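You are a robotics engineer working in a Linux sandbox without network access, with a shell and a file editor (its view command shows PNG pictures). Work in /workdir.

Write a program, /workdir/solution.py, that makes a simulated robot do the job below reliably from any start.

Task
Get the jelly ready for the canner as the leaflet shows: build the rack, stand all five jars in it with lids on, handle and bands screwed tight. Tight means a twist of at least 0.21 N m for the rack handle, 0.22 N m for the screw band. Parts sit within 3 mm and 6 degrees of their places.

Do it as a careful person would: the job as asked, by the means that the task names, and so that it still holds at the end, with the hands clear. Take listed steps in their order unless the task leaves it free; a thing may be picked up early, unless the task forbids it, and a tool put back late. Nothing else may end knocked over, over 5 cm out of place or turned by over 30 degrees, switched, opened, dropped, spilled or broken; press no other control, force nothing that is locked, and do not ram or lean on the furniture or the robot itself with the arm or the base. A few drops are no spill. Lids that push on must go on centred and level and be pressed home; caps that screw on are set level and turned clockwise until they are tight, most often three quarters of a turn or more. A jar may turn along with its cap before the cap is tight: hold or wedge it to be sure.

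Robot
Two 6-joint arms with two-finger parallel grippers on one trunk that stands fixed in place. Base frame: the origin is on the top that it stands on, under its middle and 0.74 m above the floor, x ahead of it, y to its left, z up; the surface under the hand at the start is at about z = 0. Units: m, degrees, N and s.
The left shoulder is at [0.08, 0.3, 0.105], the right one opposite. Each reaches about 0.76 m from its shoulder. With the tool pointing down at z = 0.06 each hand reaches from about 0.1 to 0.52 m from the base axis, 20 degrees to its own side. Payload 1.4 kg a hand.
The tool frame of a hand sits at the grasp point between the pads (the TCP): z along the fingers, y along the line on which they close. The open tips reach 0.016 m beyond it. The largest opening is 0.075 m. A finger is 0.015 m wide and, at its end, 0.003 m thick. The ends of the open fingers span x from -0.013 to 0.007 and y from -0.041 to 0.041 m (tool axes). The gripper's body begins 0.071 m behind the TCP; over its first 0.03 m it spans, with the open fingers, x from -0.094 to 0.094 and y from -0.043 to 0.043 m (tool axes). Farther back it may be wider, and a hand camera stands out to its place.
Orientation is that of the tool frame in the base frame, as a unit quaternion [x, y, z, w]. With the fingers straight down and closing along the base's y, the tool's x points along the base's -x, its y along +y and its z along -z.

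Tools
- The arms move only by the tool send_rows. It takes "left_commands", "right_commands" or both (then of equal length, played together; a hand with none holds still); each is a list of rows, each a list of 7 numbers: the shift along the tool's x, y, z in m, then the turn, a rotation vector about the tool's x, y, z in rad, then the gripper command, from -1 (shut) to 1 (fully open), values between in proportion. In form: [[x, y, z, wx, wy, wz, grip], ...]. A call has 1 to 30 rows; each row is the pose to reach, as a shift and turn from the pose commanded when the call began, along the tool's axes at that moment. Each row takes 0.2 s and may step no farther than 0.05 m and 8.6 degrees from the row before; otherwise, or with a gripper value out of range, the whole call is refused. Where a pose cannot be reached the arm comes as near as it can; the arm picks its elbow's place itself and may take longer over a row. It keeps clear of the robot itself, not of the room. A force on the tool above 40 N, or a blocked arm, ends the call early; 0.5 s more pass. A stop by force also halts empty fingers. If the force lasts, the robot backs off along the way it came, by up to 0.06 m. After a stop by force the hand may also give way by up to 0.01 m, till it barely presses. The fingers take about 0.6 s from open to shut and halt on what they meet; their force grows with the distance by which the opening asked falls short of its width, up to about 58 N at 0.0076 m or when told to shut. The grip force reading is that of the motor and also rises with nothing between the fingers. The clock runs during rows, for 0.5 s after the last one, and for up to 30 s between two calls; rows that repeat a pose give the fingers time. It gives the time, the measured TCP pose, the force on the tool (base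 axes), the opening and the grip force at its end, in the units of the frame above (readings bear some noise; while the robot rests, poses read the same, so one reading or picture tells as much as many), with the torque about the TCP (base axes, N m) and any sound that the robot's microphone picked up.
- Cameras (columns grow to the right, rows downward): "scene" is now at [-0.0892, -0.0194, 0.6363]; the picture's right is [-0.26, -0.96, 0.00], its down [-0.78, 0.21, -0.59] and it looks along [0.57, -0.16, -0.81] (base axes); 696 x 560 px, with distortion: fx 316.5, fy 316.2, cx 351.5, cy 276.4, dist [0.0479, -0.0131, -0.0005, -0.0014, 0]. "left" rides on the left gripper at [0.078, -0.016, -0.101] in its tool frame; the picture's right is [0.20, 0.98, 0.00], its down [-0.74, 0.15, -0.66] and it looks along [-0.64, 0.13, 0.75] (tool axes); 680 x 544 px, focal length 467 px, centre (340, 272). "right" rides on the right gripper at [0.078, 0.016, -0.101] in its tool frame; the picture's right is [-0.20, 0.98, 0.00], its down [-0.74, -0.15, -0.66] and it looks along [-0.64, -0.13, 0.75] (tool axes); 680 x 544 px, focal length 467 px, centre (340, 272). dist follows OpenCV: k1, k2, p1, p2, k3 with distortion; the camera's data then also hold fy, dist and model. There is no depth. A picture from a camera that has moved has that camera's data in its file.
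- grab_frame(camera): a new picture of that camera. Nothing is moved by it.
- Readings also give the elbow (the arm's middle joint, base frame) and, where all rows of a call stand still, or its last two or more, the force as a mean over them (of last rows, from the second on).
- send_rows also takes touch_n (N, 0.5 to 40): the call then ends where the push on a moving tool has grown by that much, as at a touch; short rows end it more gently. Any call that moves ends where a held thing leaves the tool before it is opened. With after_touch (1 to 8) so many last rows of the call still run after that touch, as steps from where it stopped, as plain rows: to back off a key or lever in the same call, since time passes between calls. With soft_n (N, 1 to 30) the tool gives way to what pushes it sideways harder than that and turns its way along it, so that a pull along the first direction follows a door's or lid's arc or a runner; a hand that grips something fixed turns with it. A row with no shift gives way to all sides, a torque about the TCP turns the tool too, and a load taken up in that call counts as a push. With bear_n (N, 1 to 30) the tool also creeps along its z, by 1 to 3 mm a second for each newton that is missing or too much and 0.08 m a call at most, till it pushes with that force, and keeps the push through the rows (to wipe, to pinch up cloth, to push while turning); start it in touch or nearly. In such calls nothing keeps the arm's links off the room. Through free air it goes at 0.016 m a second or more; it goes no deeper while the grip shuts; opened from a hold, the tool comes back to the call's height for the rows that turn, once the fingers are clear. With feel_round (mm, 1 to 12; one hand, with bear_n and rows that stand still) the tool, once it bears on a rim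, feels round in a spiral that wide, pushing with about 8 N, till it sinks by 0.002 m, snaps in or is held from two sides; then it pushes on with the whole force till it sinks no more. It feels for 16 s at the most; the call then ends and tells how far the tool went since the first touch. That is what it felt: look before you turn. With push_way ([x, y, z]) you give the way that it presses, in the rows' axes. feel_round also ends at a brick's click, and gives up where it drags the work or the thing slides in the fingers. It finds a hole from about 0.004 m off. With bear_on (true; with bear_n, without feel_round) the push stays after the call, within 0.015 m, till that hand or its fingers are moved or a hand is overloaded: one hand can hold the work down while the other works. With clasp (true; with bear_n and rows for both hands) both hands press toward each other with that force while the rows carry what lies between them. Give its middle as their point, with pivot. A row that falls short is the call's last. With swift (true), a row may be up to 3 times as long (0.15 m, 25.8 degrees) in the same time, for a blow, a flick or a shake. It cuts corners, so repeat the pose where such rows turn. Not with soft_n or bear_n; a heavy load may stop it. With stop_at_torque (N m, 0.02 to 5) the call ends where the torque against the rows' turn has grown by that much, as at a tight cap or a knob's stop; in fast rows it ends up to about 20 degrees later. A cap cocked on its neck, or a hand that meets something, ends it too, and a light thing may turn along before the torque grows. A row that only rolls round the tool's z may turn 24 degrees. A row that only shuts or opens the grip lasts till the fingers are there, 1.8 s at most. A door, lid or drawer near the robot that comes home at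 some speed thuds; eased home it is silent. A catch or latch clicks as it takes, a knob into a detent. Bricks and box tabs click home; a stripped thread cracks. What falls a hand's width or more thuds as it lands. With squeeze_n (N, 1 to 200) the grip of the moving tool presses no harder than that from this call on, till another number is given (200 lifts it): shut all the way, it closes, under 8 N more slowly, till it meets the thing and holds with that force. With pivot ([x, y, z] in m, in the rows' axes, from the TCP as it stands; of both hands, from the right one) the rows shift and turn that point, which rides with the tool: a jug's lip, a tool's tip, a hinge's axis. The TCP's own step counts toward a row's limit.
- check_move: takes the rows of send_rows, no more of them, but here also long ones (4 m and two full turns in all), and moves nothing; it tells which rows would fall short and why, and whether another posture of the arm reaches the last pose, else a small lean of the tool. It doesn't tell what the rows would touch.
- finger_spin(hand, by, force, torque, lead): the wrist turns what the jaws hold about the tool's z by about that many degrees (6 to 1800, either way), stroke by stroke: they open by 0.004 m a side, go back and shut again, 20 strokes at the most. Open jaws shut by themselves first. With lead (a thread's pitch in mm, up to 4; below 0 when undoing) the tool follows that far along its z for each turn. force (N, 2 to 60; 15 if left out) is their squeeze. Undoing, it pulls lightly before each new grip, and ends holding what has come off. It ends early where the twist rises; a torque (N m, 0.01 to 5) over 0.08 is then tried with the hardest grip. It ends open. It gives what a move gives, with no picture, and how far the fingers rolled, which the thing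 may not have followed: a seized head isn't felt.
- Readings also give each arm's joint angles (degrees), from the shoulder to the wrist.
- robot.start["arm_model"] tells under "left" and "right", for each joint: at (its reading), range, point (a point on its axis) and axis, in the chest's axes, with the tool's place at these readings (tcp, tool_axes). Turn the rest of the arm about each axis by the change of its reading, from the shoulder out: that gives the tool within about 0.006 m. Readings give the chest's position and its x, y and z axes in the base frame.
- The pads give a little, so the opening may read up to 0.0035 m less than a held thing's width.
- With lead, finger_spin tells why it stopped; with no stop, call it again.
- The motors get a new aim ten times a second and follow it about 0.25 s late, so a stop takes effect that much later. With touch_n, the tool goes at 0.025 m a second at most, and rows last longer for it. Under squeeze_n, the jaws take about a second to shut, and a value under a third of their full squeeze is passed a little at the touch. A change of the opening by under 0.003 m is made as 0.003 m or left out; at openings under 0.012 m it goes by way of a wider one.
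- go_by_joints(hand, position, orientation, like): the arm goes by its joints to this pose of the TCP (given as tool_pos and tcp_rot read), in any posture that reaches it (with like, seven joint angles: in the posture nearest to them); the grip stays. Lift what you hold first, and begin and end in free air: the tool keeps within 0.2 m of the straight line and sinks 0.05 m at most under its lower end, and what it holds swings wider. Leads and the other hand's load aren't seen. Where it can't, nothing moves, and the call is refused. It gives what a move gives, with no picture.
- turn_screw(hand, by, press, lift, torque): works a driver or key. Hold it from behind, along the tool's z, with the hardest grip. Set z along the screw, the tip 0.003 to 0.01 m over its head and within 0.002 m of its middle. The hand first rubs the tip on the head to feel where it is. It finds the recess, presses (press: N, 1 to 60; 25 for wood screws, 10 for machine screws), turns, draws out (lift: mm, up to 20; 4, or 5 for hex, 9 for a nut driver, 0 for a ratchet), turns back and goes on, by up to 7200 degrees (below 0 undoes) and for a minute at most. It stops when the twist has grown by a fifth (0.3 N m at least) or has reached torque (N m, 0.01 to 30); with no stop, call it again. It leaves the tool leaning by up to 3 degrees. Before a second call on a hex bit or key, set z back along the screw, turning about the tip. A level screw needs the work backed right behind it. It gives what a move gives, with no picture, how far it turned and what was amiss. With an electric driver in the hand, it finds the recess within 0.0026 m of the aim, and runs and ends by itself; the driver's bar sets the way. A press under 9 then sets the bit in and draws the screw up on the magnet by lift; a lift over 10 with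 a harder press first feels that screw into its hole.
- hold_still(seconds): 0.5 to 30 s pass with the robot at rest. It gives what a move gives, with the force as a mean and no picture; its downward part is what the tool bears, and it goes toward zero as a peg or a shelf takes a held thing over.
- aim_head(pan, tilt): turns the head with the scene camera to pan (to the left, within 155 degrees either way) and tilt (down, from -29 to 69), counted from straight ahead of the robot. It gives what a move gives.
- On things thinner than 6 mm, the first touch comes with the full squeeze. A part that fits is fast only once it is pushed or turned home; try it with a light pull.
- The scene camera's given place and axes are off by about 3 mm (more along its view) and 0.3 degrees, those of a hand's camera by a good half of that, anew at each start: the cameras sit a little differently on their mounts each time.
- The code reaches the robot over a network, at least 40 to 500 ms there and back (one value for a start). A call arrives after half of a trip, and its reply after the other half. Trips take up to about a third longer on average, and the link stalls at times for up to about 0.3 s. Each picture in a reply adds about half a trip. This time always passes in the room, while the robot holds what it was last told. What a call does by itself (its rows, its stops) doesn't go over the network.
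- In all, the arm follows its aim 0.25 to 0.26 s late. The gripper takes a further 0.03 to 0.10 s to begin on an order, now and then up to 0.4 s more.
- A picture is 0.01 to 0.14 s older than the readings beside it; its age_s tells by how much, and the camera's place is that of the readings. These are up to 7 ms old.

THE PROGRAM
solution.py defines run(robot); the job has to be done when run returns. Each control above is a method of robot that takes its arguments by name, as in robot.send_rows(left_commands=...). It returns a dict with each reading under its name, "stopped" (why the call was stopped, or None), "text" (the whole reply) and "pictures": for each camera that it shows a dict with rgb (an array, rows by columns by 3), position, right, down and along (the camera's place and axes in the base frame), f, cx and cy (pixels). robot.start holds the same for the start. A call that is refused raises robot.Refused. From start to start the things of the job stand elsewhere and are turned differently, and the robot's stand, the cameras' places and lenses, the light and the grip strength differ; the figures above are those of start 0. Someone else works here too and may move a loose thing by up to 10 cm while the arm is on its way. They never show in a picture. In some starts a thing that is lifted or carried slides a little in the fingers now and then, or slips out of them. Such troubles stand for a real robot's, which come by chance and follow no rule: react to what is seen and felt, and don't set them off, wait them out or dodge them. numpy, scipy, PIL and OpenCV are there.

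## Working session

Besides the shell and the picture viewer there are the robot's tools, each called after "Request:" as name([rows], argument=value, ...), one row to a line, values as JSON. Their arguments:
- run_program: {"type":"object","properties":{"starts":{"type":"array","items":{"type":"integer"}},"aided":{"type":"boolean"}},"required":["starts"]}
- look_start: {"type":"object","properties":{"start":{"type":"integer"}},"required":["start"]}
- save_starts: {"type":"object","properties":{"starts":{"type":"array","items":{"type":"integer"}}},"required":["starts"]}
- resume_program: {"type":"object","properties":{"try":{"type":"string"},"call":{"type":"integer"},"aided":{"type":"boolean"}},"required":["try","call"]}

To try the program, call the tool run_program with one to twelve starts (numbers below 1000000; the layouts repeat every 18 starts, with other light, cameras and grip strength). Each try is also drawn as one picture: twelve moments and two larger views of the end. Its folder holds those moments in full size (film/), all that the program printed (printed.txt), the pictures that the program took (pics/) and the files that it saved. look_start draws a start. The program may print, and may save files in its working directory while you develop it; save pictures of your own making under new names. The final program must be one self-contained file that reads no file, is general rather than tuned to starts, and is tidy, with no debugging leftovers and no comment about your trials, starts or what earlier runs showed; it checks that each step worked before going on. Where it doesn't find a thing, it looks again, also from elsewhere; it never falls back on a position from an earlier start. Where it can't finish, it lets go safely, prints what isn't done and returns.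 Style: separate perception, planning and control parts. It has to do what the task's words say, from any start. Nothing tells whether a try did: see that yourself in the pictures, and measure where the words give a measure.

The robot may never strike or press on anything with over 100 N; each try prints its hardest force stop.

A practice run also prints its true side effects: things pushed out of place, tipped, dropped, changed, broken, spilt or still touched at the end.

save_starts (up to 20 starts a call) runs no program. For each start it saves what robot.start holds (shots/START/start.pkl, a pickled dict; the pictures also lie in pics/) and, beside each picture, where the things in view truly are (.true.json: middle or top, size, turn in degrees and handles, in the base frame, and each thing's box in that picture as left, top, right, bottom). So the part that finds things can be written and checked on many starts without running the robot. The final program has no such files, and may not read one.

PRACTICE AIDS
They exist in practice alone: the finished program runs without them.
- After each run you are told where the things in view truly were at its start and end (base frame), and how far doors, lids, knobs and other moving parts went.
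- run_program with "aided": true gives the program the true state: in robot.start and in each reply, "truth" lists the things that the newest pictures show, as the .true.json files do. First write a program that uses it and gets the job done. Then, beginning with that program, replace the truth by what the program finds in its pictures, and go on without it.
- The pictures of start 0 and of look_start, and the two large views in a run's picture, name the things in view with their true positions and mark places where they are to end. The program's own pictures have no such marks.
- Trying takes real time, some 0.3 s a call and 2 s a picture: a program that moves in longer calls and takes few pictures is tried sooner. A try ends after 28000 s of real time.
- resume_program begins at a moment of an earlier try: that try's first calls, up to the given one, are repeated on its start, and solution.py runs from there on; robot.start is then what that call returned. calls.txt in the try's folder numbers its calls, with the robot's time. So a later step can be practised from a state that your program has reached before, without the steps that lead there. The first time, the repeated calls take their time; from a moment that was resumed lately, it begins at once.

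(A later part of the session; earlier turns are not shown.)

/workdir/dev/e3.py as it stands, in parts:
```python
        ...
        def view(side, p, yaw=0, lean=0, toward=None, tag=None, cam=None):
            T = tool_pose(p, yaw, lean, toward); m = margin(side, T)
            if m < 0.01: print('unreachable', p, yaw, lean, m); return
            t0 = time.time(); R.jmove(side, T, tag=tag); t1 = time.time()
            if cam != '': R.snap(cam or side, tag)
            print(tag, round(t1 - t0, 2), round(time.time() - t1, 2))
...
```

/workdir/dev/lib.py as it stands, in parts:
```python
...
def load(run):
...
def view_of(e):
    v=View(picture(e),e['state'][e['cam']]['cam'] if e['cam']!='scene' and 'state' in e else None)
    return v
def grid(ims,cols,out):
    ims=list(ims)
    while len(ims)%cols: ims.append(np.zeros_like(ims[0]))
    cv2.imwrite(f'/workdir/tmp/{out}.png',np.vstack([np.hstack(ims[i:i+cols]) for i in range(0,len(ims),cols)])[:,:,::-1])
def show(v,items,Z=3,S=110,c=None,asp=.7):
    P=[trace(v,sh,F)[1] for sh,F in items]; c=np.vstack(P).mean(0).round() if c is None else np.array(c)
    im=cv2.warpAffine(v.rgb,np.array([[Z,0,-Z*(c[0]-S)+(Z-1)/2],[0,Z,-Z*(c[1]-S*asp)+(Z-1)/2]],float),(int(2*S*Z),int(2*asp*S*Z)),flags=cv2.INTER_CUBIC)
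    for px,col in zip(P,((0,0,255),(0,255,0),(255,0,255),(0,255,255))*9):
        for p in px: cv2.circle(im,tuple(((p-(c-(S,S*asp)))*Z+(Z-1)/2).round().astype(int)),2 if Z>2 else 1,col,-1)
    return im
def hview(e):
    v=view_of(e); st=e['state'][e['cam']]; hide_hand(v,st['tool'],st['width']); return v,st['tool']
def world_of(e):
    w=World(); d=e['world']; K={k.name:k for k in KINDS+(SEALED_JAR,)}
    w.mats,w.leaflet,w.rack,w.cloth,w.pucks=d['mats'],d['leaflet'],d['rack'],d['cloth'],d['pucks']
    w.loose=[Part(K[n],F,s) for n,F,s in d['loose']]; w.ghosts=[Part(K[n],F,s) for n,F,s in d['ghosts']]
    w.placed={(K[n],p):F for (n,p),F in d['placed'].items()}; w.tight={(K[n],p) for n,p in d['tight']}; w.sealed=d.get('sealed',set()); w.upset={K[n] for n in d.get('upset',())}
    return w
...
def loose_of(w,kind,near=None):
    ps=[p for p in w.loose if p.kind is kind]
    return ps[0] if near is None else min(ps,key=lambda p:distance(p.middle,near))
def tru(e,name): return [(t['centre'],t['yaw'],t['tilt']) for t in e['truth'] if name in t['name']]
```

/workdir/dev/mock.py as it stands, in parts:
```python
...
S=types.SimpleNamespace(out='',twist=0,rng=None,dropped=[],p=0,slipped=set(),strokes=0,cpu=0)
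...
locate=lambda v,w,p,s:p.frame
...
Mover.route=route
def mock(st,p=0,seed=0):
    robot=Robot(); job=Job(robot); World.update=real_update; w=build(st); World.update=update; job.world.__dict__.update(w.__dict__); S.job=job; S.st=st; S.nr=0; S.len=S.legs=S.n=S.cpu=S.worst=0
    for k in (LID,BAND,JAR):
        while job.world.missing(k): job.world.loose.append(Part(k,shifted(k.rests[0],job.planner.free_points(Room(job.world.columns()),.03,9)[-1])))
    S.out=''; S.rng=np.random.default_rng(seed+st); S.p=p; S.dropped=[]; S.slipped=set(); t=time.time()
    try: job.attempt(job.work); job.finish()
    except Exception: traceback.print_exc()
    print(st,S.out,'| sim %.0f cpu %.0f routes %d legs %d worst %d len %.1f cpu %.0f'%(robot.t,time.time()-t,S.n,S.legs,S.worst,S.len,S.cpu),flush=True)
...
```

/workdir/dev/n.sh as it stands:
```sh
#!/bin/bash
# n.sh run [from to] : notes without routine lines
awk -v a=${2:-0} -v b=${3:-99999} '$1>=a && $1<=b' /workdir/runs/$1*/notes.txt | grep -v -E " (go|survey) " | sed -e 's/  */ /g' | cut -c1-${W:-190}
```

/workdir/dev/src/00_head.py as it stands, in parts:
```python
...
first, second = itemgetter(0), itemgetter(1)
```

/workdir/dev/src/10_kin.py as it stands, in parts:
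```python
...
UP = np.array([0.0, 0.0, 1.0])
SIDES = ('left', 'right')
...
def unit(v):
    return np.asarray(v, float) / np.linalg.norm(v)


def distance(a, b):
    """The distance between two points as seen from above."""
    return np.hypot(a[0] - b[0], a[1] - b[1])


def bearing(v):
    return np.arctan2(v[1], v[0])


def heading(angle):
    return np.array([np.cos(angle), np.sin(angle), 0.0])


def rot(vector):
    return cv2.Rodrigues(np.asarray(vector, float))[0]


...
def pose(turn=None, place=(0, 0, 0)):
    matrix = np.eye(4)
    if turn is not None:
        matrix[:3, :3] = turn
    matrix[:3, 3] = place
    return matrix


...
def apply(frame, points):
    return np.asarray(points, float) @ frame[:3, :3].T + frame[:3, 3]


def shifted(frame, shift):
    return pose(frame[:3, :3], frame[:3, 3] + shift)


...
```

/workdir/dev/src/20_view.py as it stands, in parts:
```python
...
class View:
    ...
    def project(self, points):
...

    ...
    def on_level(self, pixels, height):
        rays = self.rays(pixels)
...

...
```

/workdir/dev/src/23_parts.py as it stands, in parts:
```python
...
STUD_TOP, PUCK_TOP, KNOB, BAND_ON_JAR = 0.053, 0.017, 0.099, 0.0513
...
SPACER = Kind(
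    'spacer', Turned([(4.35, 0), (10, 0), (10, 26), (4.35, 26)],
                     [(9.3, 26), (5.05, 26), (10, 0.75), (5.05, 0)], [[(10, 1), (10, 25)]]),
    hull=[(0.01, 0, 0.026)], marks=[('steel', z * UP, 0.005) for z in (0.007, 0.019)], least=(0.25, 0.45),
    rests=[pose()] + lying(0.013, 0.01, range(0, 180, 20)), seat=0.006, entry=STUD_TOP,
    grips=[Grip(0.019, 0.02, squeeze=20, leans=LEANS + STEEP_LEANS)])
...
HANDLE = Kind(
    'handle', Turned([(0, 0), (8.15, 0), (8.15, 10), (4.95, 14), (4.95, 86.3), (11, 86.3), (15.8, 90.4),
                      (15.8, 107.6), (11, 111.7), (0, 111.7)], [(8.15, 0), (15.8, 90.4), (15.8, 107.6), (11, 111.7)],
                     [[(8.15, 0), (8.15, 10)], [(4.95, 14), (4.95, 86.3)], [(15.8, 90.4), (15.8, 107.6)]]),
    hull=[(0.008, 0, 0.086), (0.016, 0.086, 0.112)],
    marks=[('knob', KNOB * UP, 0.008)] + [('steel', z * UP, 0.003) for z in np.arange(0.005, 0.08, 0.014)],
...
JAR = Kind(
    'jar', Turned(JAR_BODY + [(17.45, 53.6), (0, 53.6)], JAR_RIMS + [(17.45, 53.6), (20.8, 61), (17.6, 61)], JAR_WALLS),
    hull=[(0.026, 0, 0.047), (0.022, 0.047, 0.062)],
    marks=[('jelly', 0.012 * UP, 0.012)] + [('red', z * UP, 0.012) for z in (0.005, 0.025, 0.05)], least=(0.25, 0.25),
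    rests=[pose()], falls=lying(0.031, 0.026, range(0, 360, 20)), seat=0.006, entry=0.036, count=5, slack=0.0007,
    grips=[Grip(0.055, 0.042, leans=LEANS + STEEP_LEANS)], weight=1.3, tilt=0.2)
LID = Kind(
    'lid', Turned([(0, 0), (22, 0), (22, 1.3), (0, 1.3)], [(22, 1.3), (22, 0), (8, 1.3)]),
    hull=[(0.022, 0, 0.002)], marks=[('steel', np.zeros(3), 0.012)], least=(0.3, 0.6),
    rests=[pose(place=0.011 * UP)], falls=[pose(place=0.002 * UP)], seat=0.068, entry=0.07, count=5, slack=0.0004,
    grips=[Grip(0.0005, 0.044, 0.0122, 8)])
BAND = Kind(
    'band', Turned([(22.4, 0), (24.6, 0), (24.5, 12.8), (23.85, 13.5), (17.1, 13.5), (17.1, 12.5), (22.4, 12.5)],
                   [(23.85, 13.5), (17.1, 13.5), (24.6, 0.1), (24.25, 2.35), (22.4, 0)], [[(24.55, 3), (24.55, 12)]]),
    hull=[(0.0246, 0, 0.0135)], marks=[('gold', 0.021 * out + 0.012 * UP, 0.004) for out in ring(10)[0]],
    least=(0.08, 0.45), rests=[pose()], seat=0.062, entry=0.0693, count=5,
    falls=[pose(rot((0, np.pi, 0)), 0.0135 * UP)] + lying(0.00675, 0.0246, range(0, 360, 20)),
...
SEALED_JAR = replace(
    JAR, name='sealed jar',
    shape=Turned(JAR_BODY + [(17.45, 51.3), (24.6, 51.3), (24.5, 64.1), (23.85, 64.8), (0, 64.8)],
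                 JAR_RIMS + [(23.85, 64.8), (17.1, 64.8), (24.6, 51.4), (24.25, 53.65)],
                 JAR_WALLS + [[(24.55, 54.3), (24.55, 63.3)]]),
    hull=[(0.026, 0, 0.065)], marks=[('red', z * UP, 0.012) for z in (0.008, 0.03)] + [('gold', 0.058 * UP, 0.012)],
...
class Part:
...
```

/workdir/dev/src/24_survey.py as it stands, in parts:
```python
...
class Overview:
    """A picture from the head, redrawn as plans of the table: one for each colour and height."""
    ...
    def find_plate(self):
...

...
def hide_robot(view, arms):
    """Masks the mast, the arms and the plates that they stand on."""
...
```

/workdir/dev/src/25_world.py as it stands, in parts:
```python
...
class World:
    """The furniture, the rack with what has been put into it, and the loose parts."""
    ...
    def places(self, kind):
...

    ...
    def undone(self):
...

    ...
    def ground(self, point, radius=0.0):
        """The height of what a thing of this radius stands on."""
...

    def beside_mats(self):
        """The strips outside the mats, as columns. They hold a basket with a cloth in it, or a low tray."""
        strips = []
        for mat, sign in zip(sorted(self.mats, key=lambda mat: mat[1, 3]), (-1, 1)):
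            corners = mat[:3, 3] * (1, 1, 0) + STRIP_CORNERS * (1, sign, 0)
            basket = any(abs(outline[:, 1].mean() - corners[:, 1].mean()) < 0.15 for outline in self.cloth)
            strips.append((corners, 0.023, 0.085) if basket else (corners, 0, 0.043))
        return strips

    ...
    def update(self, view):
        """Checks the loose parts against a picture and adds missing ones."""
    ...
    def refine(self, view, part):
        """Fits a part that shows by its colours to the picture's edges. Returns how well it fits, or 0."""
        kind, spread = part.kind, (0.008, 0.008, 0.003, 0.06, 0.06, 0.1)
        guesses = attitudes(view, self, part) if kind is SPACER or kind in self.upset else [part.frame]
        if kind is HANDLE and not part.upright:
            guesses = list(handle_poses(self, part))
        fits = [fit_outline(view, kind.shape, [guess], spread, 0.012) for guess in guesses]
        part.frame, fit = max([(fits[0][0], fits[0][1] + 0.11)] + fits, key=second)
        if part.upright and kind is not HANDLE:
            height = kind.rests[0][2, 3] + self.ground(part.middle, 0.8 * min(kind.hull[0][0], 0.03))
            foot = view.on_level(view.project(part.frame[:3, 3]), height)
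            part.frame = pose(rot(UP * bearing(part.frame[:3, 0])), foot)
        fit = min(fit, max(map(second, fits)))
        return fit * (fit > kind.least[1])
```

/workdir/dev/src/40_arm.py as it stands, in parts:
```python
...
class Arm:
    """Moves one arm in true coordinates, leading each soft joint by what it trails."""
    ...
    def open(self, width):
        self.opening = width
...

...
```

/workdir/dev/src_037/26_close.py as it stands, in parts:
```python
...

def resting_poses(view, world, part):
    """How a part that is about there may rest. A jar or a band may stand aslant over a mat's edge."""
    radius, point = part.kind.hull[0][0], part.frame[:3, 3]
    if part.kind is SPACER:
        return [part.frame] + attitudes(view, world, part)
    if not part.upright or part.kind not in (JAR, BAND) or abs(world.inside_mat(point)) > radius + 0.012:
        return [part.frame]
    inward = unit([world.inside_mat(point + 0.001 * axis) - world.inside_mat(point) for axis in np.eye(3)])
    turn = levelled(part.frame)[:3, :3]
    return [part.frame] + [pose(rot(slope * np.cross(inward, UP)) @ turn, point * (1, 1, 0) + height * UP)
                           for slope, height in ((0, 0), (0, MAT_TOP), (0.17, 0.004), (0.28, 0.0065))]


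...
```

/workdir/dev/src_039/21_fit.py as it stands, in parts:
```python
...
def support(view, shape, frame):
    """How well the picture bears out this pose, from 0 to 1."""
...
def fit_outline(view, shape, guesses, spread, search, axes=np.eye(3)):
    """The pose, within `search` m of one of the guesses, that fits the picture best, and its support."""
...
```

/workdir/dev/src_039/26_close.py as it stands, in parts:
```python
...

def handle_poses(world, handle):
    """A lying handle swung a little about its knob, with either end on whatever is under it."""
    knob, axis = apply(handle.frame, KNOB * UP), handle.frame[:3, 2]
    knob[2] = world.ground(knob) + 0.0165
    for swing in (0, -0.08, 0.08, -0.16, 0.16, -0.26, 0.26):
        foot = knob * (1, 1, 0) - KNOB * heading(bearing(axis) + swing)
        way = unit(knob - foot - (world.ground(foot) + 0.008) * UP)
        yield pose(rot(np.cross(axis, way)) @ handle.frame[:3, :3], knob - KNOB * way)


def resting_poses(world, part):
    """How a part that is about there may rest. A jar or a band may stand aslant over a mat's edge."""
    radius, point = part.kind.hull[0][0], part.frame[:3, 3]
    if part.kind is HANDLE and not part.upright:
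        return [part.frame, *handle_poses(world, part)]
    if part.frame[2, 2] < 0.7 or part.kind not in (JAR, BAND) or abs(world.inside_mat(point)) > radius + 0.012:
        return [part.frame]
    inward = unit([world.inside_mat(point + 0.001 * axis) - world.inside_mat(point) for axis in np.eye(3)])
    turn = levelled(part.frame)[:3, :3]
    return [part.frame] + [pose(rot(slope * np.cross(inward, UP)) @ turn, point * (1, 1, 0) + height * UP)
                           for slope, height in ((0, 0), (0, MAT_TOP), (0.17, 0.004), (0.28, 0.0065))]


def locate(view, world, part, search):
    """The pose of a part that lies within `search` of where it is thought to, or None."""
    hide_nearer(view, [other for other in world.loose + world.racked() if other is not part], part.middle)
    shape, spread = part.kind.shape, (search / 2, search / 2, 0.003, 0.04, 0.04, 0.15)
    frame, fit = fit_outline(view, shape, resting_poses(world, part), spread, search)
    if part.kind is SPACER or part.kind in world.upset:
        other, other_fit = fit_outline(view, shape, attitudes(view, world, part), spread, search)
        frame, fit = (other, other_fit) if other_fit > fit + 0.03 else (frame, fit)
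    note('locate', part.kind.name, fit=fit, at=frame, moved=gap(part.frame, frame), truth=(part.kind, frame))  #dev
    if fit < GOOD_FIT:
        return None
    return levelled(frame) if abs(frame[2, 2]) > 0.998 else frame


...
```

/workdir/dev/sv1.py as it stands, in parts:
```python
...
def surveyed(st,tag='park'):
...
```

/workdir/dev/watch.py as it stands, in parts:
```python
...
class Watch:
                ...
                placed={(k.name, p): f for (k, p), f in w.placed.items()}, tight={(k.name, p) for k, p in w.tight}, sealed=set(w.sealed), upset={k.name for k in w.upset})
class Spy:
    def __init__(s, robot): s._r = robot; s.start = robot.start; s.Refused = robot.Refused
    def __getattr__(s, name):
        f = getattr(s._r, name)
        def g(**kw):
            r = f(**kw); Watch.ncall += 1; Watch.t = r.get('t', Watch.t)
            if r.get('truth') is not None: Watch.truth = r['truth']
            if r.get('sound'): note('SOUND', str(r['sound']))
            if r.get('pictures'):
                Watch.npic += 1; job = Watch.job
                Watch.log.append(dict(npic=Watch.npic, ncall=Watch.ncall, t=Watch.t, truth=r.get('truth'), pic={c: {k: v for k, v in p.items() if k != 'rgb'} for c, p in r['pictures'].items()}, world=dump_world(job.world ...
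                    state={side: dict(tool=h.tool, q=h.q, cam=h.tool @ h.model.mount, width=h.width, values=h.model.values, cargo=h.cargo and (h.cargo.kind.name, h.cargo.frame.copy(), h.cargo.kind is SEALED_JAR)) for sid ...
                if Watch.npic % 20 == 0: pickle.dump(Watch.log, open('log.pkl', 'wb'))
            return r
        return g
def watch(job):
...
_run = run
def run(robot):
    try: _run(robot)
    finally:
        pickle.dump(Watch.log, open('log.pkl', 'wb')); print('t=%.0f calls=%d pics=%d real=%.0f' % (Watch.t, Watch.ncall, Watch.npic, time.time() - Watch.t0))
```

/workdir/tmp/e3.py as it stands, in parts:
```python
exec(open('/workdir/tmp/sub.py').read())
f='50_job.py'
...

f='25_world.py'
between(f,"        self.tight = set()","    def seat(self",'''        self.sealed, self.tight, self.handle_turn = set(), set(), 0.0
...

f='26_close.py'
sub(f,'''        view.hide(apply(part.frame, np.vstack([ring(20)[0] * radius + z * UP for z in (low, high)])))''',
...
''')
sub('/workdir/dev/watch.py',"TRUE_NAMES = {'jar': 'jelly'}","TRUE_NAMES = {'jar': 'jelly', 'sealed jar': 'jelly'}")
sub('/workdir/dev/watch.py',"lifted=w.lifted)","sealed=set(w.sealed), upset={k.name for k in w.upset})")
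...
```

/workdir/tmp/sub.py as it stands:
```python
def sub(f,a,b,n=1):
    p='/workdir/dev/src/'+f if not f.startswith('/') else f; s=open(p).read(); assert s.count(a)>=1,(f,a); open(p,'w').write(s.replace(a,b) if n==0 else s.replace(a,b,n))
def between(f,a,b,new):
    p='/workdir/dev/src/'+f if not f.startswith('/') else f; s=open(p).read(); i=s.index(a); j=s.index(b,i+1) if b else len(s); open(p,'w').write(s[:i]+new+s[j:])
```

```bash
cd /workdir; python3 - <<'EOF'
exec(open('tmp/sub.py').read())
between('26_close.py',"def handle_poses(","def resting_poses(",'''def handle_poses(view, world, handle):
    """A lying handle swung a little about its knob, with either end on whatever may be under it."""
    seen, axis = apply(handle.frame, KNOB * UP), handle.frame[:3, 2]
    for swing, below_knob in itertools.product((0, -0.1, 0.1, -0.22, 0.22), world.grounds(seen)):
        knob = view.on_level(view.project(seen), below_knob + 0.0165)
        foot = knob * (1, 1, 0) - KNOB * heading(bearing(axis) + swing)
        for below_foot in world.grounds(foot):
            way = unit(knob - foot - (below_foot + 0.008) * UP)
            yield pose(rot(np.cross(axis, way)) @ handle.frame[:3, :3], knob - KNOB * way)


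''')
sub('26_close.py',"def resting_poses(world, part):","def resting_poses(view, world, part):")
sub('26_close.py',"*handle_poses(world, part)","*handle_poses(view, world, part)")
sub('26_close.py',"resting_poses(world, part), spread","resting_poses(view, world, part), spread")
sub('25_world.py',"list(handle_poses(self, part))","list(handle_poses(view, self, part))")
sub('25_world.py',"    def beside_mats(self):",'''    def grounds(self, point):
        """The heights that the ground may have at a point that is only roughly known, the likelier first."""
        return list(dict.fromkeys(self.ground(point, radius) for radius in (0, 0.012, -0.012)))

    def beside_mats(self):''')
EOF
cat > tmp/a.py <<'EOF'
import sys; sys.argv=sys.argv[:1]; exec(open('/workdir/dev/mock.py').read())
World.update=real_update
rr=World.refine
def refine(w,v,p):
    r=rr(w,v,p)
    if p.kind is HANDLE and r: S.out+=' %s%.2f*%.2f'%('^' if p.upright else '_',r,sys._getframe(1).f_locals['colour'])
    return r
World.refine=refine
for st in range(18):
  t=[t for t in LAY[st] if 'handle' in t['name']][0]; s=str(st)
  for tag in ('park','right'):
    S.out=''; t0=time.time(); w,_,v=surveyed(st,tag)
    if w is None: continue
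    h=[p for p in w.loose if p.kind is HANDLE]
    s+=' | %s%s %s %.1fs'%(tag,S.out,h and ((h[0].middle-t['centre'])*1e3).round(),time.time()-t0)
  print(s)
EOF
python3 tmp/a.py | cut -c1-250
cat > tmp/b.py <<'EOF'
exec(open('/workdir/dev/lib.py').read())
import time
rng=np.random.default_rng(0)
for run,k in (('037_start0',31),('037_start0',47),('037_start0',66),('037_start1',37),('037_start1',41),('037_start5',36),('037_start5',37)):
    log,P=load(run); e=P[k]; w=world_of(e); h=loose_of(w,HANDLE); v,tool=hview(e)
    if run=='037_start0':
        w.mats=[shifted(m,(.012,.012,0)) for m in w.mats]; h.frame=shifted(h.frame,(.013,.012,0)) if k!=47 else h.frame
    F=locate(v,w,h,.02)
    if F is None: print(run,k,None); continue
    s='%s %d %.2f %s:'%(run,k,support(v,HANDLE.shape,F),Part(HANDLE,F).middle); t=time.time()
    for i in range(6):
        c=Part(HANDLE,F).middle; h.frame=pose(rot(UP*rng.normal(0,.1)),c+rng.normal(0,(.006,.006,.003)))@shifted(F,-c); v,_=hview(e); G=locate(v,w,h,.02)
        s+=' None' if G is None else ' %.2f%s'%(support(v,HANDLE.shape,G),((Part(HANDLE,G).middle-c)*1e3).round().astype(int))
    print(s,'%.1fs'%((time.time()-t)/6))
EOF
python3 tmp/b.py
```

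```text
0 | park _0.72*0.26 [  9. -12.  -7.] 2.1s | right _0.74*0.25 [ 1. -6. -1.] 2.2s
1 | park _0.68*0.36 [ 8. -3. -4.] 1.8s | right [] 1.7s
2 | park _0.61*0.36 ^0.73*0.36 [ 3.  4. -0.] 2.2s | right _0.67*0.36 ^0.73*0.36 [ 5.  2. -0.] 1.9s
3 | park ^0.74*0.36 _0.59*0.36 [-3. -2.  1.] 1.5s | right ^0.68*0.34 _0.58*0.31 [-0. -2. -1.] 1.3s
4 | park _0.79*0.27 [-3.  0. -0.] 2.0s | right _0.82*0.26 [-1. -0. -1.] 2.0s
5 | park _0.69*0.36 [-1. -5. -0.] 2.1s | right _0.75*0.36 [-1. -1. -0.] 1.8s
6 | park _0.80*0.34 [ 0. -6. -9.] 1.8s | right _0.79*0.32 [ 2. -5. -9.] 1.7s
7 | park ^0.71*0.36 _0.56*0.30 [10. -8. -1.] 1.8s | right ^0.72*0.35 _0.58*0.30 [10. -7. -0.] 1.8s
8 | park ^0.68*0.36 _0.58*0.35 [9. 2. 0.] 1.9s
9 | park _0.72*0.29 [ 1. -5. -1.] 2.1s | right _0.77*0.29 [-1. -3. -0.] 1.7s
10 | park _0.69*0.27 [ 9. -7.  1.] 1.8s | right _0.74*0.25 [ 5. -5.  1.] 1.5s
11 | park _0.75*0.36 [-6.  0.  0.] 1.7s | right _0.73*0.34 [-5.  1.  0.] 1.8s
12 | park _0.78*0.32 [-11.   6.  -0.] 1.5s | right _0.74*0.32 [-5.  4. -1.] 1.7s
13 | park _0.73*0.25 [ 5. -8. -6.] 1.6s | right _0.76*0.23 [ 7. -8. -6.] 1.7s
14 | park ^0.70*0.37 _0.61*0.34 [ 6. -3. -0.] 2.1s | right ^0.74*0.37 _0.62*0.35 [ 5. -3.  0.] 2.2s
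15 | park ^0.71*0.37 _0.61*0.37 [-6. -0. -0.] 1.5s
16 | park _0.66*0.32 [ 2. -1. -1.] 1.7s | right [] 1.4s
17 | park _0.74*0.34 [-19.   9.   0.] 1.7s | right _0.75*0.36 [-17.   9.   0.] 1.8s
037_start0 31 0.44 [ 0.443 -0.59   0.017]: 0.57[0 3 3] None 0.57[0 3 3] 0.42[-5 -1  5] 0.57[0 3 3] 0.57[0 3 3] 0.9s
037_start0 47 0.60 [ 0.44  -0.588  0.021]: 0.60[0 0 0] 0.53[ 1  0 -3] 0.61[0 0 0] 0.47[ 2  0 -2] None 0.47[ 2  0 -2] 0.9s
037_start0 66 0.53 [ 0.441 -0.587  0.022]: 0.52[ 0  0 -1] None None 0.53[ 1  0 -2] 0.53[ 1  0 -2] 0.51[-1  0  0] 0.8s
037_start1 37 0.57 [ 0.44  -0.268  0.016]: 0.60[11 -3  2] 0.57[ 1  0 -1] 0.58[ 2 -1 -2] 0.67[ 1 -1  0] 0.56[ 4 -2 -2] 0.51[4 0 3] 0.6s
037_start1 41 0.73 [0.191 0.225 0.013]: 0.77[ 0  1 -4] 0.77[ 0  0 -4] 0.72[0 0 0] 0.74[0 0 0] 0.77[ 0  0 -3] 0.74[0 0 0] 0.5s
037_start5 36 0.70 [ 0.331 -0.265  0.017]: 0.70[0 0 0] 0.69[-1  0  1] 0.54[-6 -4 -1] 0.55[-7 -3  3] 0.54[-2 -1  0] 0.70[0 0 0] 0.5s
037_start5 37 0.60 [ 0.329 -0.265  0.019]: None 0.43[-1  5 -2] 0.60[ 1  1 -1] None 0.50[ 1  1 -1] 0.59[ 2  0 -2] 0.5s
```

```bash
cd /workdir; python3 - <<'EOF'
exec(open('tmp/sub.py').read())
sub('25_world.py',"        return fit * (fit > kind.least[1])","        return fit * (fit > kind.least[1]) * (1 + 0.15 * part.upright)")
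sub('26_close.py',"""    if part.kind is SPACER or part.kind in world.upset:
        other,""","""    if part.kind is HANDLE:
        again = fit_outline(view, shape, resting_poses(view, world, Part(HANDLE, frame)), spread, search / 2)
        frame, fit = max((frame, fit), again, key=second)
    elif part.kind is SPACER or part.kind in world.upset:
        other,""")
EOF
python3 tmp/b.py
```

```text
037_start0 31 0.57 [ 0.443 -0.587  0.02 ]: 0.57[0 0 0] 0.57[0 0 0] 0.57[0 0 0] 0.57[0 0 0] 0.57[0 0 0] 0.57[0 0 0] 1.4s
037_start0 47 0.60 [ 0.44  -0.588  0.021]: 0.60[0 0 0] 0.60[0 0 0] 0.61[0 0 0] 0.60[0 0 0] 0.44[ 1 -1 -1] 0.60[0 0 0] 1.3s
037_start0 66 0.53 [ 0.441 -0.587  0.022]: 0.52[ 0  0 -1] 0.51[ 0  0 -1] 0.54[ 1  0 -2] 0.54[ 1  0 -2] 0.54[ 1  0 -2] 0.53[ 0  0 -1] 1.3s
037_start1 37 0.57 [ 0.439 -0.268  0.017]: 0.68[1 0 0] 0.57[0 0 0] 0.67[ 2 -1 -1] 0.57[0 0 0] 0.64[ 3 -2 -2] 0.59[13 -4  1] 0.8s
037_start1 41 0.73 [0.191 0.225 0.013]: 0.77[ 0  1 -5] 0.77[ 0  1 -4] 0.74[0 0 0] 0.74[0 0 0] 0.77[ 0  0 -4] 0.75[0 0 0] 0.6s
037_start5 36 0.70 [ 0.331 -0.265  0.017]: 0.70[0 0 0] 0.70[0 0 0] 0.70[0 0 0] 0.70[0 0 0] 0.70[0 0 0] 0.70[0 0 0] 0.7s
037_start5 37 0.60 [ 0.329 -0.265  0.019]: 0.53[ 2  0 -2] 0.59[ 2  0 -2] 0.61[ 2  1 -1] 0.58[ 0  0 -1] 0.61[ 2  1 -1] 0.59[ 2  0 -2] 0.8s
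```

```bash
cd /workdir; python3 - <<'EOF'
exec(open('tmp/sub.py').read())
sub('/workdir/dev/mock.py',"def mock(st,","""_lower=Arm.lower
def lower(h,point,height,**k):
    f=sys._getframe(1).f_code.co_name
    return _lower(h,point,height+(.008 if f=='set_down' else .008 if h.cargo.kind is HANDLE else .004 if h.cargo.kind is LID else 0),**k)
Arm.lower=lower
def mock(st,""")
EOF
export OMP_NUM_THREADS=1 OPENBLAS_NUM_THREADS=1; rm -f tmp/nr_*; (timeout 570 python3 dev/mock.py 0.15 10 2 6 14 > tmp/m0.txt 2>&1 &) ; timeout 570 python3 dev/mock.py 0.15 7 9 1 15 | grep -v "^Setback\|rack is built"; sleep 5; grep -v "^Setback\|rack is built" tmp/m0.txt
```

```text
7  sp:r10>(1) di:r0>(1) ha:r30^(8) ha:r10>(0)[r170] ja:r-20>(1) ja:l40>(2) ja:l40>(2) <drop jar lie> !!the jar has slipped @see_cargo<aim_at<put_in<install!! ja:l-20>(3) ja:l40>(4) ja:r60^(5) ja:r0>(0) li:r10>(0) li:r10>(0) li:r30>(1) li:r-10>(1) li:r-30>(4) ba:r0>(0)[r90]{r-10} ba:r0>(1)[r90]{r-10} ba:r0>(1) <drop band up> !!the band has slipped @see_cargo<aim_at<put_in<install!! ba:r-10>(1)[r90]{r-20} ba:r-10>(1)[r90]{r-20} ba:r30>(2)[r40]{r40} <drop sealed jar lie> !!the sealed jar has slipped @see_cargo<hold_glass<tighten_band<attempt!! se:l75^(10) se:r30>(2){r30} <drop sealed jar lie> !!the sealed jar has slipped @see_cargo<aim_at<put_in<tighten_band!! se:r60^(7) se:r0>(2) | sim 1951 cpu 57 routes 128 legs 195 worst 3 len 58.9 cpu 24
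9  sp:r-45^(10) sp:r0>(0) di:r0>(1) ha:r75^(9) ha:r10>(0)[r170] ja:l-10>(1) ja:r-20>(2) ja:l-20>(2) ja:l-30>(4) <drop jar lie> !!the jar has slipped @see_cargo<aim_at<put_in<install!! ja:r-30>(4) ja:l20^(3) <drop jar up> !!the jar has slipped @see_cargo<set_down<install<attempt!! ja:r0>(0) li:r10>(0) li:r30>(1) li:l30>(1) li:r40>(2) li:l0^(3) li:r10>(0) ba:r0>(0)[r90]{r0} ba:r0>(0)[r90]{r0} ba:r-10>(1)[r90]{r-20} ba:r0>(1) <drop band lie> !!the band has slipped @see_cargo<aim_at<put_in<install!! ba:l-10>(1)[r70]{r-20} ba:r-90_(18) ba:r-30>(5) <drop band lie> !!the band has slipped @see_cargo<aim_at<put_in<install!! ba:r90_(23) ba:l-30>(7) <drop band lie> !!the band has slipped @see_cargo<aim_at<put_in<install!! ba:r90_(21) ba:r-30>(6)[r90]{r30} <drop sealed jar lie> !!the sealed jar has slipped @see_cargo<aim_at<put_in<tighten_band!! se:r75^(10) se:r0>(1) | sim 2168 cpu 87 routes 150 legs 241 worst 4 len 76.7 cpu 31
1  sp:r-45^(7) sp:l0>(1) di:l30>(2) <drop divider up> !!the divider has slipped @see_cargo<aim_at<put_in<install!! di:l0>(1) ha:rs120_(16) ha:l75^(9) ha:l10>(0)[l150] ja:l0>(0) ja:l10>(1) <drop jar lie> !!the jar has slipped @see_cargo<aim_at<put_in<install!! ja:l-10>(1) ja:l40>(2) ja:l-20>(2) ja:r52^(6) ja:l0>(0) li:l0>(0) <drop lid up> !!the lid has slipped @see_cargo<aim_at<put_in<install!! li:l10>(0) li:l10>(0) li:l-10>(1) li:l30>(1) li:l0>(3) ba:l0>(0)[l90]{l10} ba:l0>(0)[l80]{l10} ba:l-10>(1)[l90]{l-20} <drop sealed jar lie> !!the sealed jar has slipped @see_cargo<aim_at<put_in<tighten_band!! se:l52^(6) se:l0>(1) ba:l30>(2)[l90]{l40} <drop sealed jar lie> !!the sealed jar has slipped @see_cargo<hold_glass<tighten_band<attempt!! se:r-38^(7) se:l30>(2) <drop sealed jar lie> !!the sealed jar has slipped @see_cargo<aim_at<put_in<install!! se:l-30>(3){l-10}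 ba:l-20>(2)[l80]{l0} | sim 2104 cpu 84 routes 144 legs 246 worst 4 len 69.3 cpu 32
15  sp:l20>(1) di:r10>(1) ha:r20>(0)[l150] ja:l0>(0) <drop jar lie> !!the jar has slipped @see_cargo<aim_at<put_in<install!! ja:l-10>(1) <drop jar lie> !!the jar has slipped @see_cargo<aim_at<put_in<install!! ja:l10>(1) ja:l10>(1) ja:l10>(1) ja:r-52^(6) ja:r-10>(1) ja:l-60^(14) ja:r-10>(1) li:l0>(0) <drop lid up> !!the lid has slipped @see_cargo<aim_at<put_in<install!! li:l10>(0) li:l10>(0) li:l-10>(1) li:l30>(1) li:r20>(5) ba:l0>(0)[l60]{l0} ba:r-10>(1)[l80]{l10} ba:l0>(1)[l80]{l-20} ba:r10>(1)[l90]{l40} <drop sealed jar lie> !!the sealed jar has slipped @see_cargo<aim_at<put_in<tighten_band!! se:l-45^(8) se:l30>(2) ba:r-30>(3)[l80]{l10} <drop sealed jar lie> !!the sealed jar has slipped @see_cargo<aim_at<put_in<tighten_band!! se:l-60^(15) se:l10>(2) | sim 2130 cpu 70 routes 141 legs 226 worst 4 len 78.3 cpu 34
10  sp:r0>(1) di:r0>(1) ha:rs-60^(11) ha:r10>(0) <drop handle lie> !!the handle has slipped @see_cargo<aim_at<put_in<install!! ha:rs-60^(10) <drop handle lie> !!the handle has slipped @see_cargo<set_down<install<attempt!! ha:r-75^(11) ha:r15>(0)[r140] ja:r40>(2) ja:l40>(2) ja:l40>(2) ja:r40>(3) ja:l10^(3) ja:r0>(0) li:r10>(0) li:r0>(0) <drop lid up> !!the lid has slipped @see_cargo<aim_at<put_in<install!! li:r30>(1) <drop lid up> !!the lid has slipped @see_cargo<aim_at<put_in<install!! li:l30>(1) li:r40>(2) li:r0>(2) li:r10>(3) ba:r0>(0)[r80]{r-10} ba:r0>(1)[r80]{r-20} ba:r10>(1)[r90]{r10} ba:r10>(1)[r80]{r10} ba:r-10>(2) <drop band lie> !!the band has slipped @see_cargo<aim_at<put_in<install!! ba:r90_(20) ba:r-30>(6)[r90]{r40} | sim 1955 cpu 69 routes 134 legs 211 worst 4 len 62.3 cpu 22
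2  sp:r0>(1) di:r0>(1) ha:r20>(0)[r150] ja:l-10>(1) <drop jar lie> !!the jar has slipped @see_cargo<aim_at<put_in<install!! ja:l-20>(1) ja:r40>(2) ja:l40>(2) <drop jar lie> !!the jar has slipped @see_cargo<aim_at<put_in<install!! ja:l30>(2) ja:l-45^(5) ja:r0>(0) ja:l-60^(9) ja:r0>(0) li:r10>(0) li:l-10>(1) li:r30>(1) li:r40>(2) li:l-30>(3) ba:r0>(0)[r90]{r0} ba:r0>(1)[r90]{r-10} ba:r10>(1)[r80]{r10} ba:r0>(1) <drop band lie> !!the band has slipped @see_cargo<aim_at<put_in<install!! ba:l30>(1)[r70]{r-10} ba:r120_(22) ba:l-30^(8) ba:r-10>(1)[r90]{r40} | sim 2028 cpu 68 routes 131 legs 228 worst 5 len 70.9 cpu 33
Not done: 1 jar(s) not in the rack; 1 lid(s) not in the rack; 1 band(s) not in the rack.
6  sp:l-38^(8) sp:r0>(1) di:r0>(1) ha:rs105_(15) ha:r75^(9) ha:r10>(0)[r150] ja:l40>(2) ja:r40>(2) ja:l40>(2) ja:l0^(3) <drop jar up> !!the jar has slipped @see_cargo<set_down<install<attempt!! ja:r0>(0) ja:l20^(4) <drop jar lie> !!the jar has slipped @see_cargo<set_down<install<attempt!! !!no jar is within reach @install<attempt!! !!no jar is within reach @install<attempt!! !!no jar is within reach @install<attempt!! !!no jar is within reach @install<attempt!! !!no jar is within reach @install<attempt!! li:r10>(0) li:l30>(1) li:r40>(2) <drop lid up> !!the lid has slipped @see_cargo<aim_at<put_in<install!! li:r0>(1) li:r40>(3) ba:r0>(0)[r90]{r10} <drop sealed jar lie> !!the sealed jar has slipped @see_cargo<hold_glass<tighten_band<attempt!! se:r-38^(5) se:r0>(0){r0} <drop sealed jar lie> !!the sealed jar has slipped @see_cargo<aim_at<put_in<tighten_band!! se:l-30>(4) <drop sealed jar lie> !!the sealed jar has slipped @see_cargo<aim_at<put_in<install!! se:r52^(6) se:r10>(1) ba:r-10>(1)[r90]{r-10} ba:r-10>(1)[r90]{r-20} ba:r0>(1)[r90]{r-10} | sim 1865 cpu 73 routes 133 legs 211 worst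 4 len 68.3 cpu 24
14  sp:r0>(0) di:r0>(1) ha:r30^(8) ha:r10>(0)[r150] ja:l-10>(1) ja:r40>(2) ja:l-20>(2) ja:l10^(3) ja:r0>(0) ja:l20^(4) ja:r0>(0) li:r10>(0) <drop lid up> !!the lid has slipped @see_cargo<aim_at<put_in<install!! li:r0>(1) li:r30>(1) li:r20>(1) li:r40>(2) li:r40>(5) ba:r0>(0)[r90]{r-10} ba:r0>(0)[r90]{r10} ba:r10>(1)[r80]{r10} <drop sealed jar lie> !!the sealed jar has slipped @see_cargo<hold_glass<tighten_band<attempt!! se:r75^(8) se:r10>(2){r10} <drop sealed jar lie> !!the sealed jar has slipped @see_cargo<hold_glass<tighten_band<attempt!! se:r52^(7) se:l-30>(2){l-30} ba:r0>(1)[r70]{r-20} ba:r-10>(2)[r90]{r40} | sim 2031 cpu 71 routes 134 legs 215 worst 4 len 64.8 cpu 28
```

```bash
cd /workdir; cat > tmp/a.py <<'EOF'
exec(open('/workdir/dev/lib.py').read())
import types
def head(e):
    v=view_of(e); hide_robot(v,[types.SimpleNamespace(side=s,q=e['state'][s]['q'],tool=e['state'][s]['tool']) for s in SIDES]); return v
for run in ('037_start1','037_start2','037_start5'):
    log,P=load(run); s=run
    for k in [k for k in range(20,len(P)) if P[k]['cam']=='scene'][::2]:
        e=P[k]; w=world_of(e); f=Overview(head(e)).find_plate()
        s+=' %d:%d:%s'%(k,len(w.placed),'-' if not f else '%.0f'%(1e3*distance(f[0][:3,3],w.rack[:3,3])))
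    print(s)
log,P=load('037_start1'); ims=[]
ks=[k for k in range(192,len(P)) if P[k]['cam']=='scene']; print(ks)
for k in ks[:1]+ks[-1:]:
    e=P[k]; w=world_of(e); print([(a.name,b) for a,b in w.placed]); 
    place=w.places(BAND)[0] if w.places(BAND) else [p for p in range(5) if (JAR,p) not in w.placed][0]
    for kind in (JAR,LID,BAND): w.placed.pop((kind,place),None)
    w.sealed={place}; w.upset={SEALED_JAR}; v=head(e); w.update(v)
    print([(p.kind.name,p.middle,p.frame[:3,2]) for p in w.loose]); print([t for t in tru(e,'jelly') if t[2]>30])
    ps=[p for p in w.loose if p.kind is SEALED_JAR]
    if ps: ims.append(show(v,[(SEALED_JAR.shape,ps[0].frame)],Z=6,S=50))
if ims: grid(ims,2,'o')
EOF
python3 tmp/a.py
```

```text
037_start1 20:0:831 36:2:3 43:2:3 67:3:5 81:5:5 94:7:4 109:8:2 122:9:3 132:9:3 142:9:3
037_start2 24:1:6 32:2:7 77:3:10 96:4:7 115:5:7 133:6:7 142:7:15 155:8:5 166:9:5 171:9:5 175:9:831 177:9:5 194:10:5 198:10:5 212:10:5 216:10:4 218:10:6 232:10:5 236:10:4 249:10:5 253:10:5 255:10:6 268:10:5 272:10:5 286:10:5 290:10:5 292:10:6 352:11:5 362:11:6 372:11:6
037_start5 20:0:1 35:2:1 59:3:9 78:3:1 99:3:1
[]
```

```bash
cd /workdir; W=160 dev/n.sh 037_start1 | tail -12; ls runs/037_start1/pics | tail -12; python3 - <<'EOF'
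exec(open('/workdir/dev/lib.py').read())
log,P=load('037_start1'); print(len(P),[(k,P[k]['cam']) for k in range(185,len(P))]); print(tru(P[-1],'jelly'))
EOF
```

```text
 2345 #1342 p217 locate jar fit=0.66 (409,233,6.7 t1) moved=(8.3 -6.7 0.7|-0.2 -1.2 -0.0) T[jel -6,+0 z6 y112 t0]
 2347 #1344 p218 locate jar fit=0.69 (407,234,7.2 t1) moved=(-1.9 1.4 0.5|0.7 -0.0 0.0) T[jel -5,-1 z6 y112 t0]
 2349 #1345 p218 at miss=(-0.2 -0.4 -0.0|-0.1 0.1 0.1)
 2351 #1346 p218 shut width=48.10
 2353 #1348 p219 follows fits=[0.49 0.47]
 2361 #1351 p219 stopped stopped in row 11 (left hand): the held thing left the tool; the commanded pose is now the measured one force=[1.10 1.20 1.40] torque=[
 2362 #1352 p219 SETBACK the left arm was stopped: stopped in row 11 (left hand): the held thing left the tool; the commanded pose is now the measured one send:
 2370 #1354 p219 TURNING left deg=80.00 q=[-3.1 13.6 9.8 -23.4 0.0 -106.4]
 2377 #1356 p220 racked fit=0.07 moved=(-3.0 -5.5 -0.7|-0.0 0.0 -0.0)
 2380 #1358 p220 at miss=(2.5 -0.9 0.9|-0.0 0.1 -0.1)
 2382 #1359 p220 shut width=0.00
 2382 #1359 p220 SETBACK the fingers missed the band close_on:1910 < strokes:2069 < <genexpr>:2269 < run_down:2269 < tighten_band:2297 < persist:2353
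976_left.json
976_left.png
985_left.json
985_left.png
989_left.json
989_left.png
994_left.json
994_left.png
997_left.json
997_left.png
999_left.json
999_left.png
221 [(185, 'left'), (186, 'left'), (187, 'left'), (188, 'left'), (189, 'left'), (190, 'left'), (191, 'left'), (192, 'left'), (193, 'left'), (194, 'left'), (195, 'left'), (196, 'left'), (197, 'left'), (198, 'left'), (199, 'left'), (200, 'left'), (201, 'left'), (202, 'left'), (203, 'left'), (204, 'left'), (205, 'left'), (206, 'left'), (207, 'left'), (208, 'left'), (209, 'left'), (210, 'left'), (211, 'left'), (212, 'left'), (213, 'left'), (214, 'left'), (215, 'left'), (216, 'left'), (217, 'left'), (218, 'left'), (219, 'left'), (220, 'left')]
[([0.325, 0.218, 0.037], 88.0, 0), ([0.386, 0.11, 0.037], 29.0, 0), ([0.438, 0.168, 0.037], -68.0, 0), ([0.315, 0.142, 0.037], -108.0, 0), ([0.238, 0.205, 0.026], -40.0, 90)]
```

```bash
cd /workdir; python3 - <<'EOF'
exec(open('tmp/sub.py').read())
sub('/workdir/dev/watch.py',"            r = f(**kw); Watch.ncall += 1;","            if Watch.t > 4000 or Watch.job.setbacks > 11: raise Cap()\n            r = f(**kw); Watch.ncall += 1;")
sub('/workdir/dev/watch.py',"class Spy:","class Cap(Exception): pass\nclass Spy:")
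sub('/workdir/dev/watch.py',"    try: _run(robot)\n","    try: _run(robot)\n    except Cap: print('CAP', Watch.job.world.undone())\n")
sub('/workdir/dev/watch.py',"real=%.0f' % (Watch.t, Watch.ncall, Watch.npic, time.time() - Watch.t0))","real=%.0f cpu=%.0f' % (Watch.t, Watch.ncall, Watch.npic, time.time() - Watch.t0, time.process_time()))")
EOF
sed -i 's/            print(f.Setback: {setback}\..)/            print(f'"'"'Setback: {setback}.'"'"')/' dev/src/50_job.py; dev/build.sh; python3 dev/lint.py; cat dev/n.sh; df -h /workdir | tail -1; du -sh runs
```

```text
unused globals []
unused local outline {'eye'}
long lines [565, 580, 762, 994, 1256, 1528, 1554, 1596, 2561, 2564, 2566, 2567, 2568, 2569, 2570, 2573, 2579, 2580, 2593, 2594, 2605]
#!/bin/bash
# n.sh run [from to] : notes without routine lines
awk -v a=${2:-0} -v b=${3:-99999} '$1>=a && $1<=b' /workdir/runs/$1*/notes.txt | grep -v -E " (go|survey) " | sed -e 's/  */ /g' | cut -c1-${W:-190}
/dev/vda        252G  2.8G   79G   4% /
1.3G	runs
```

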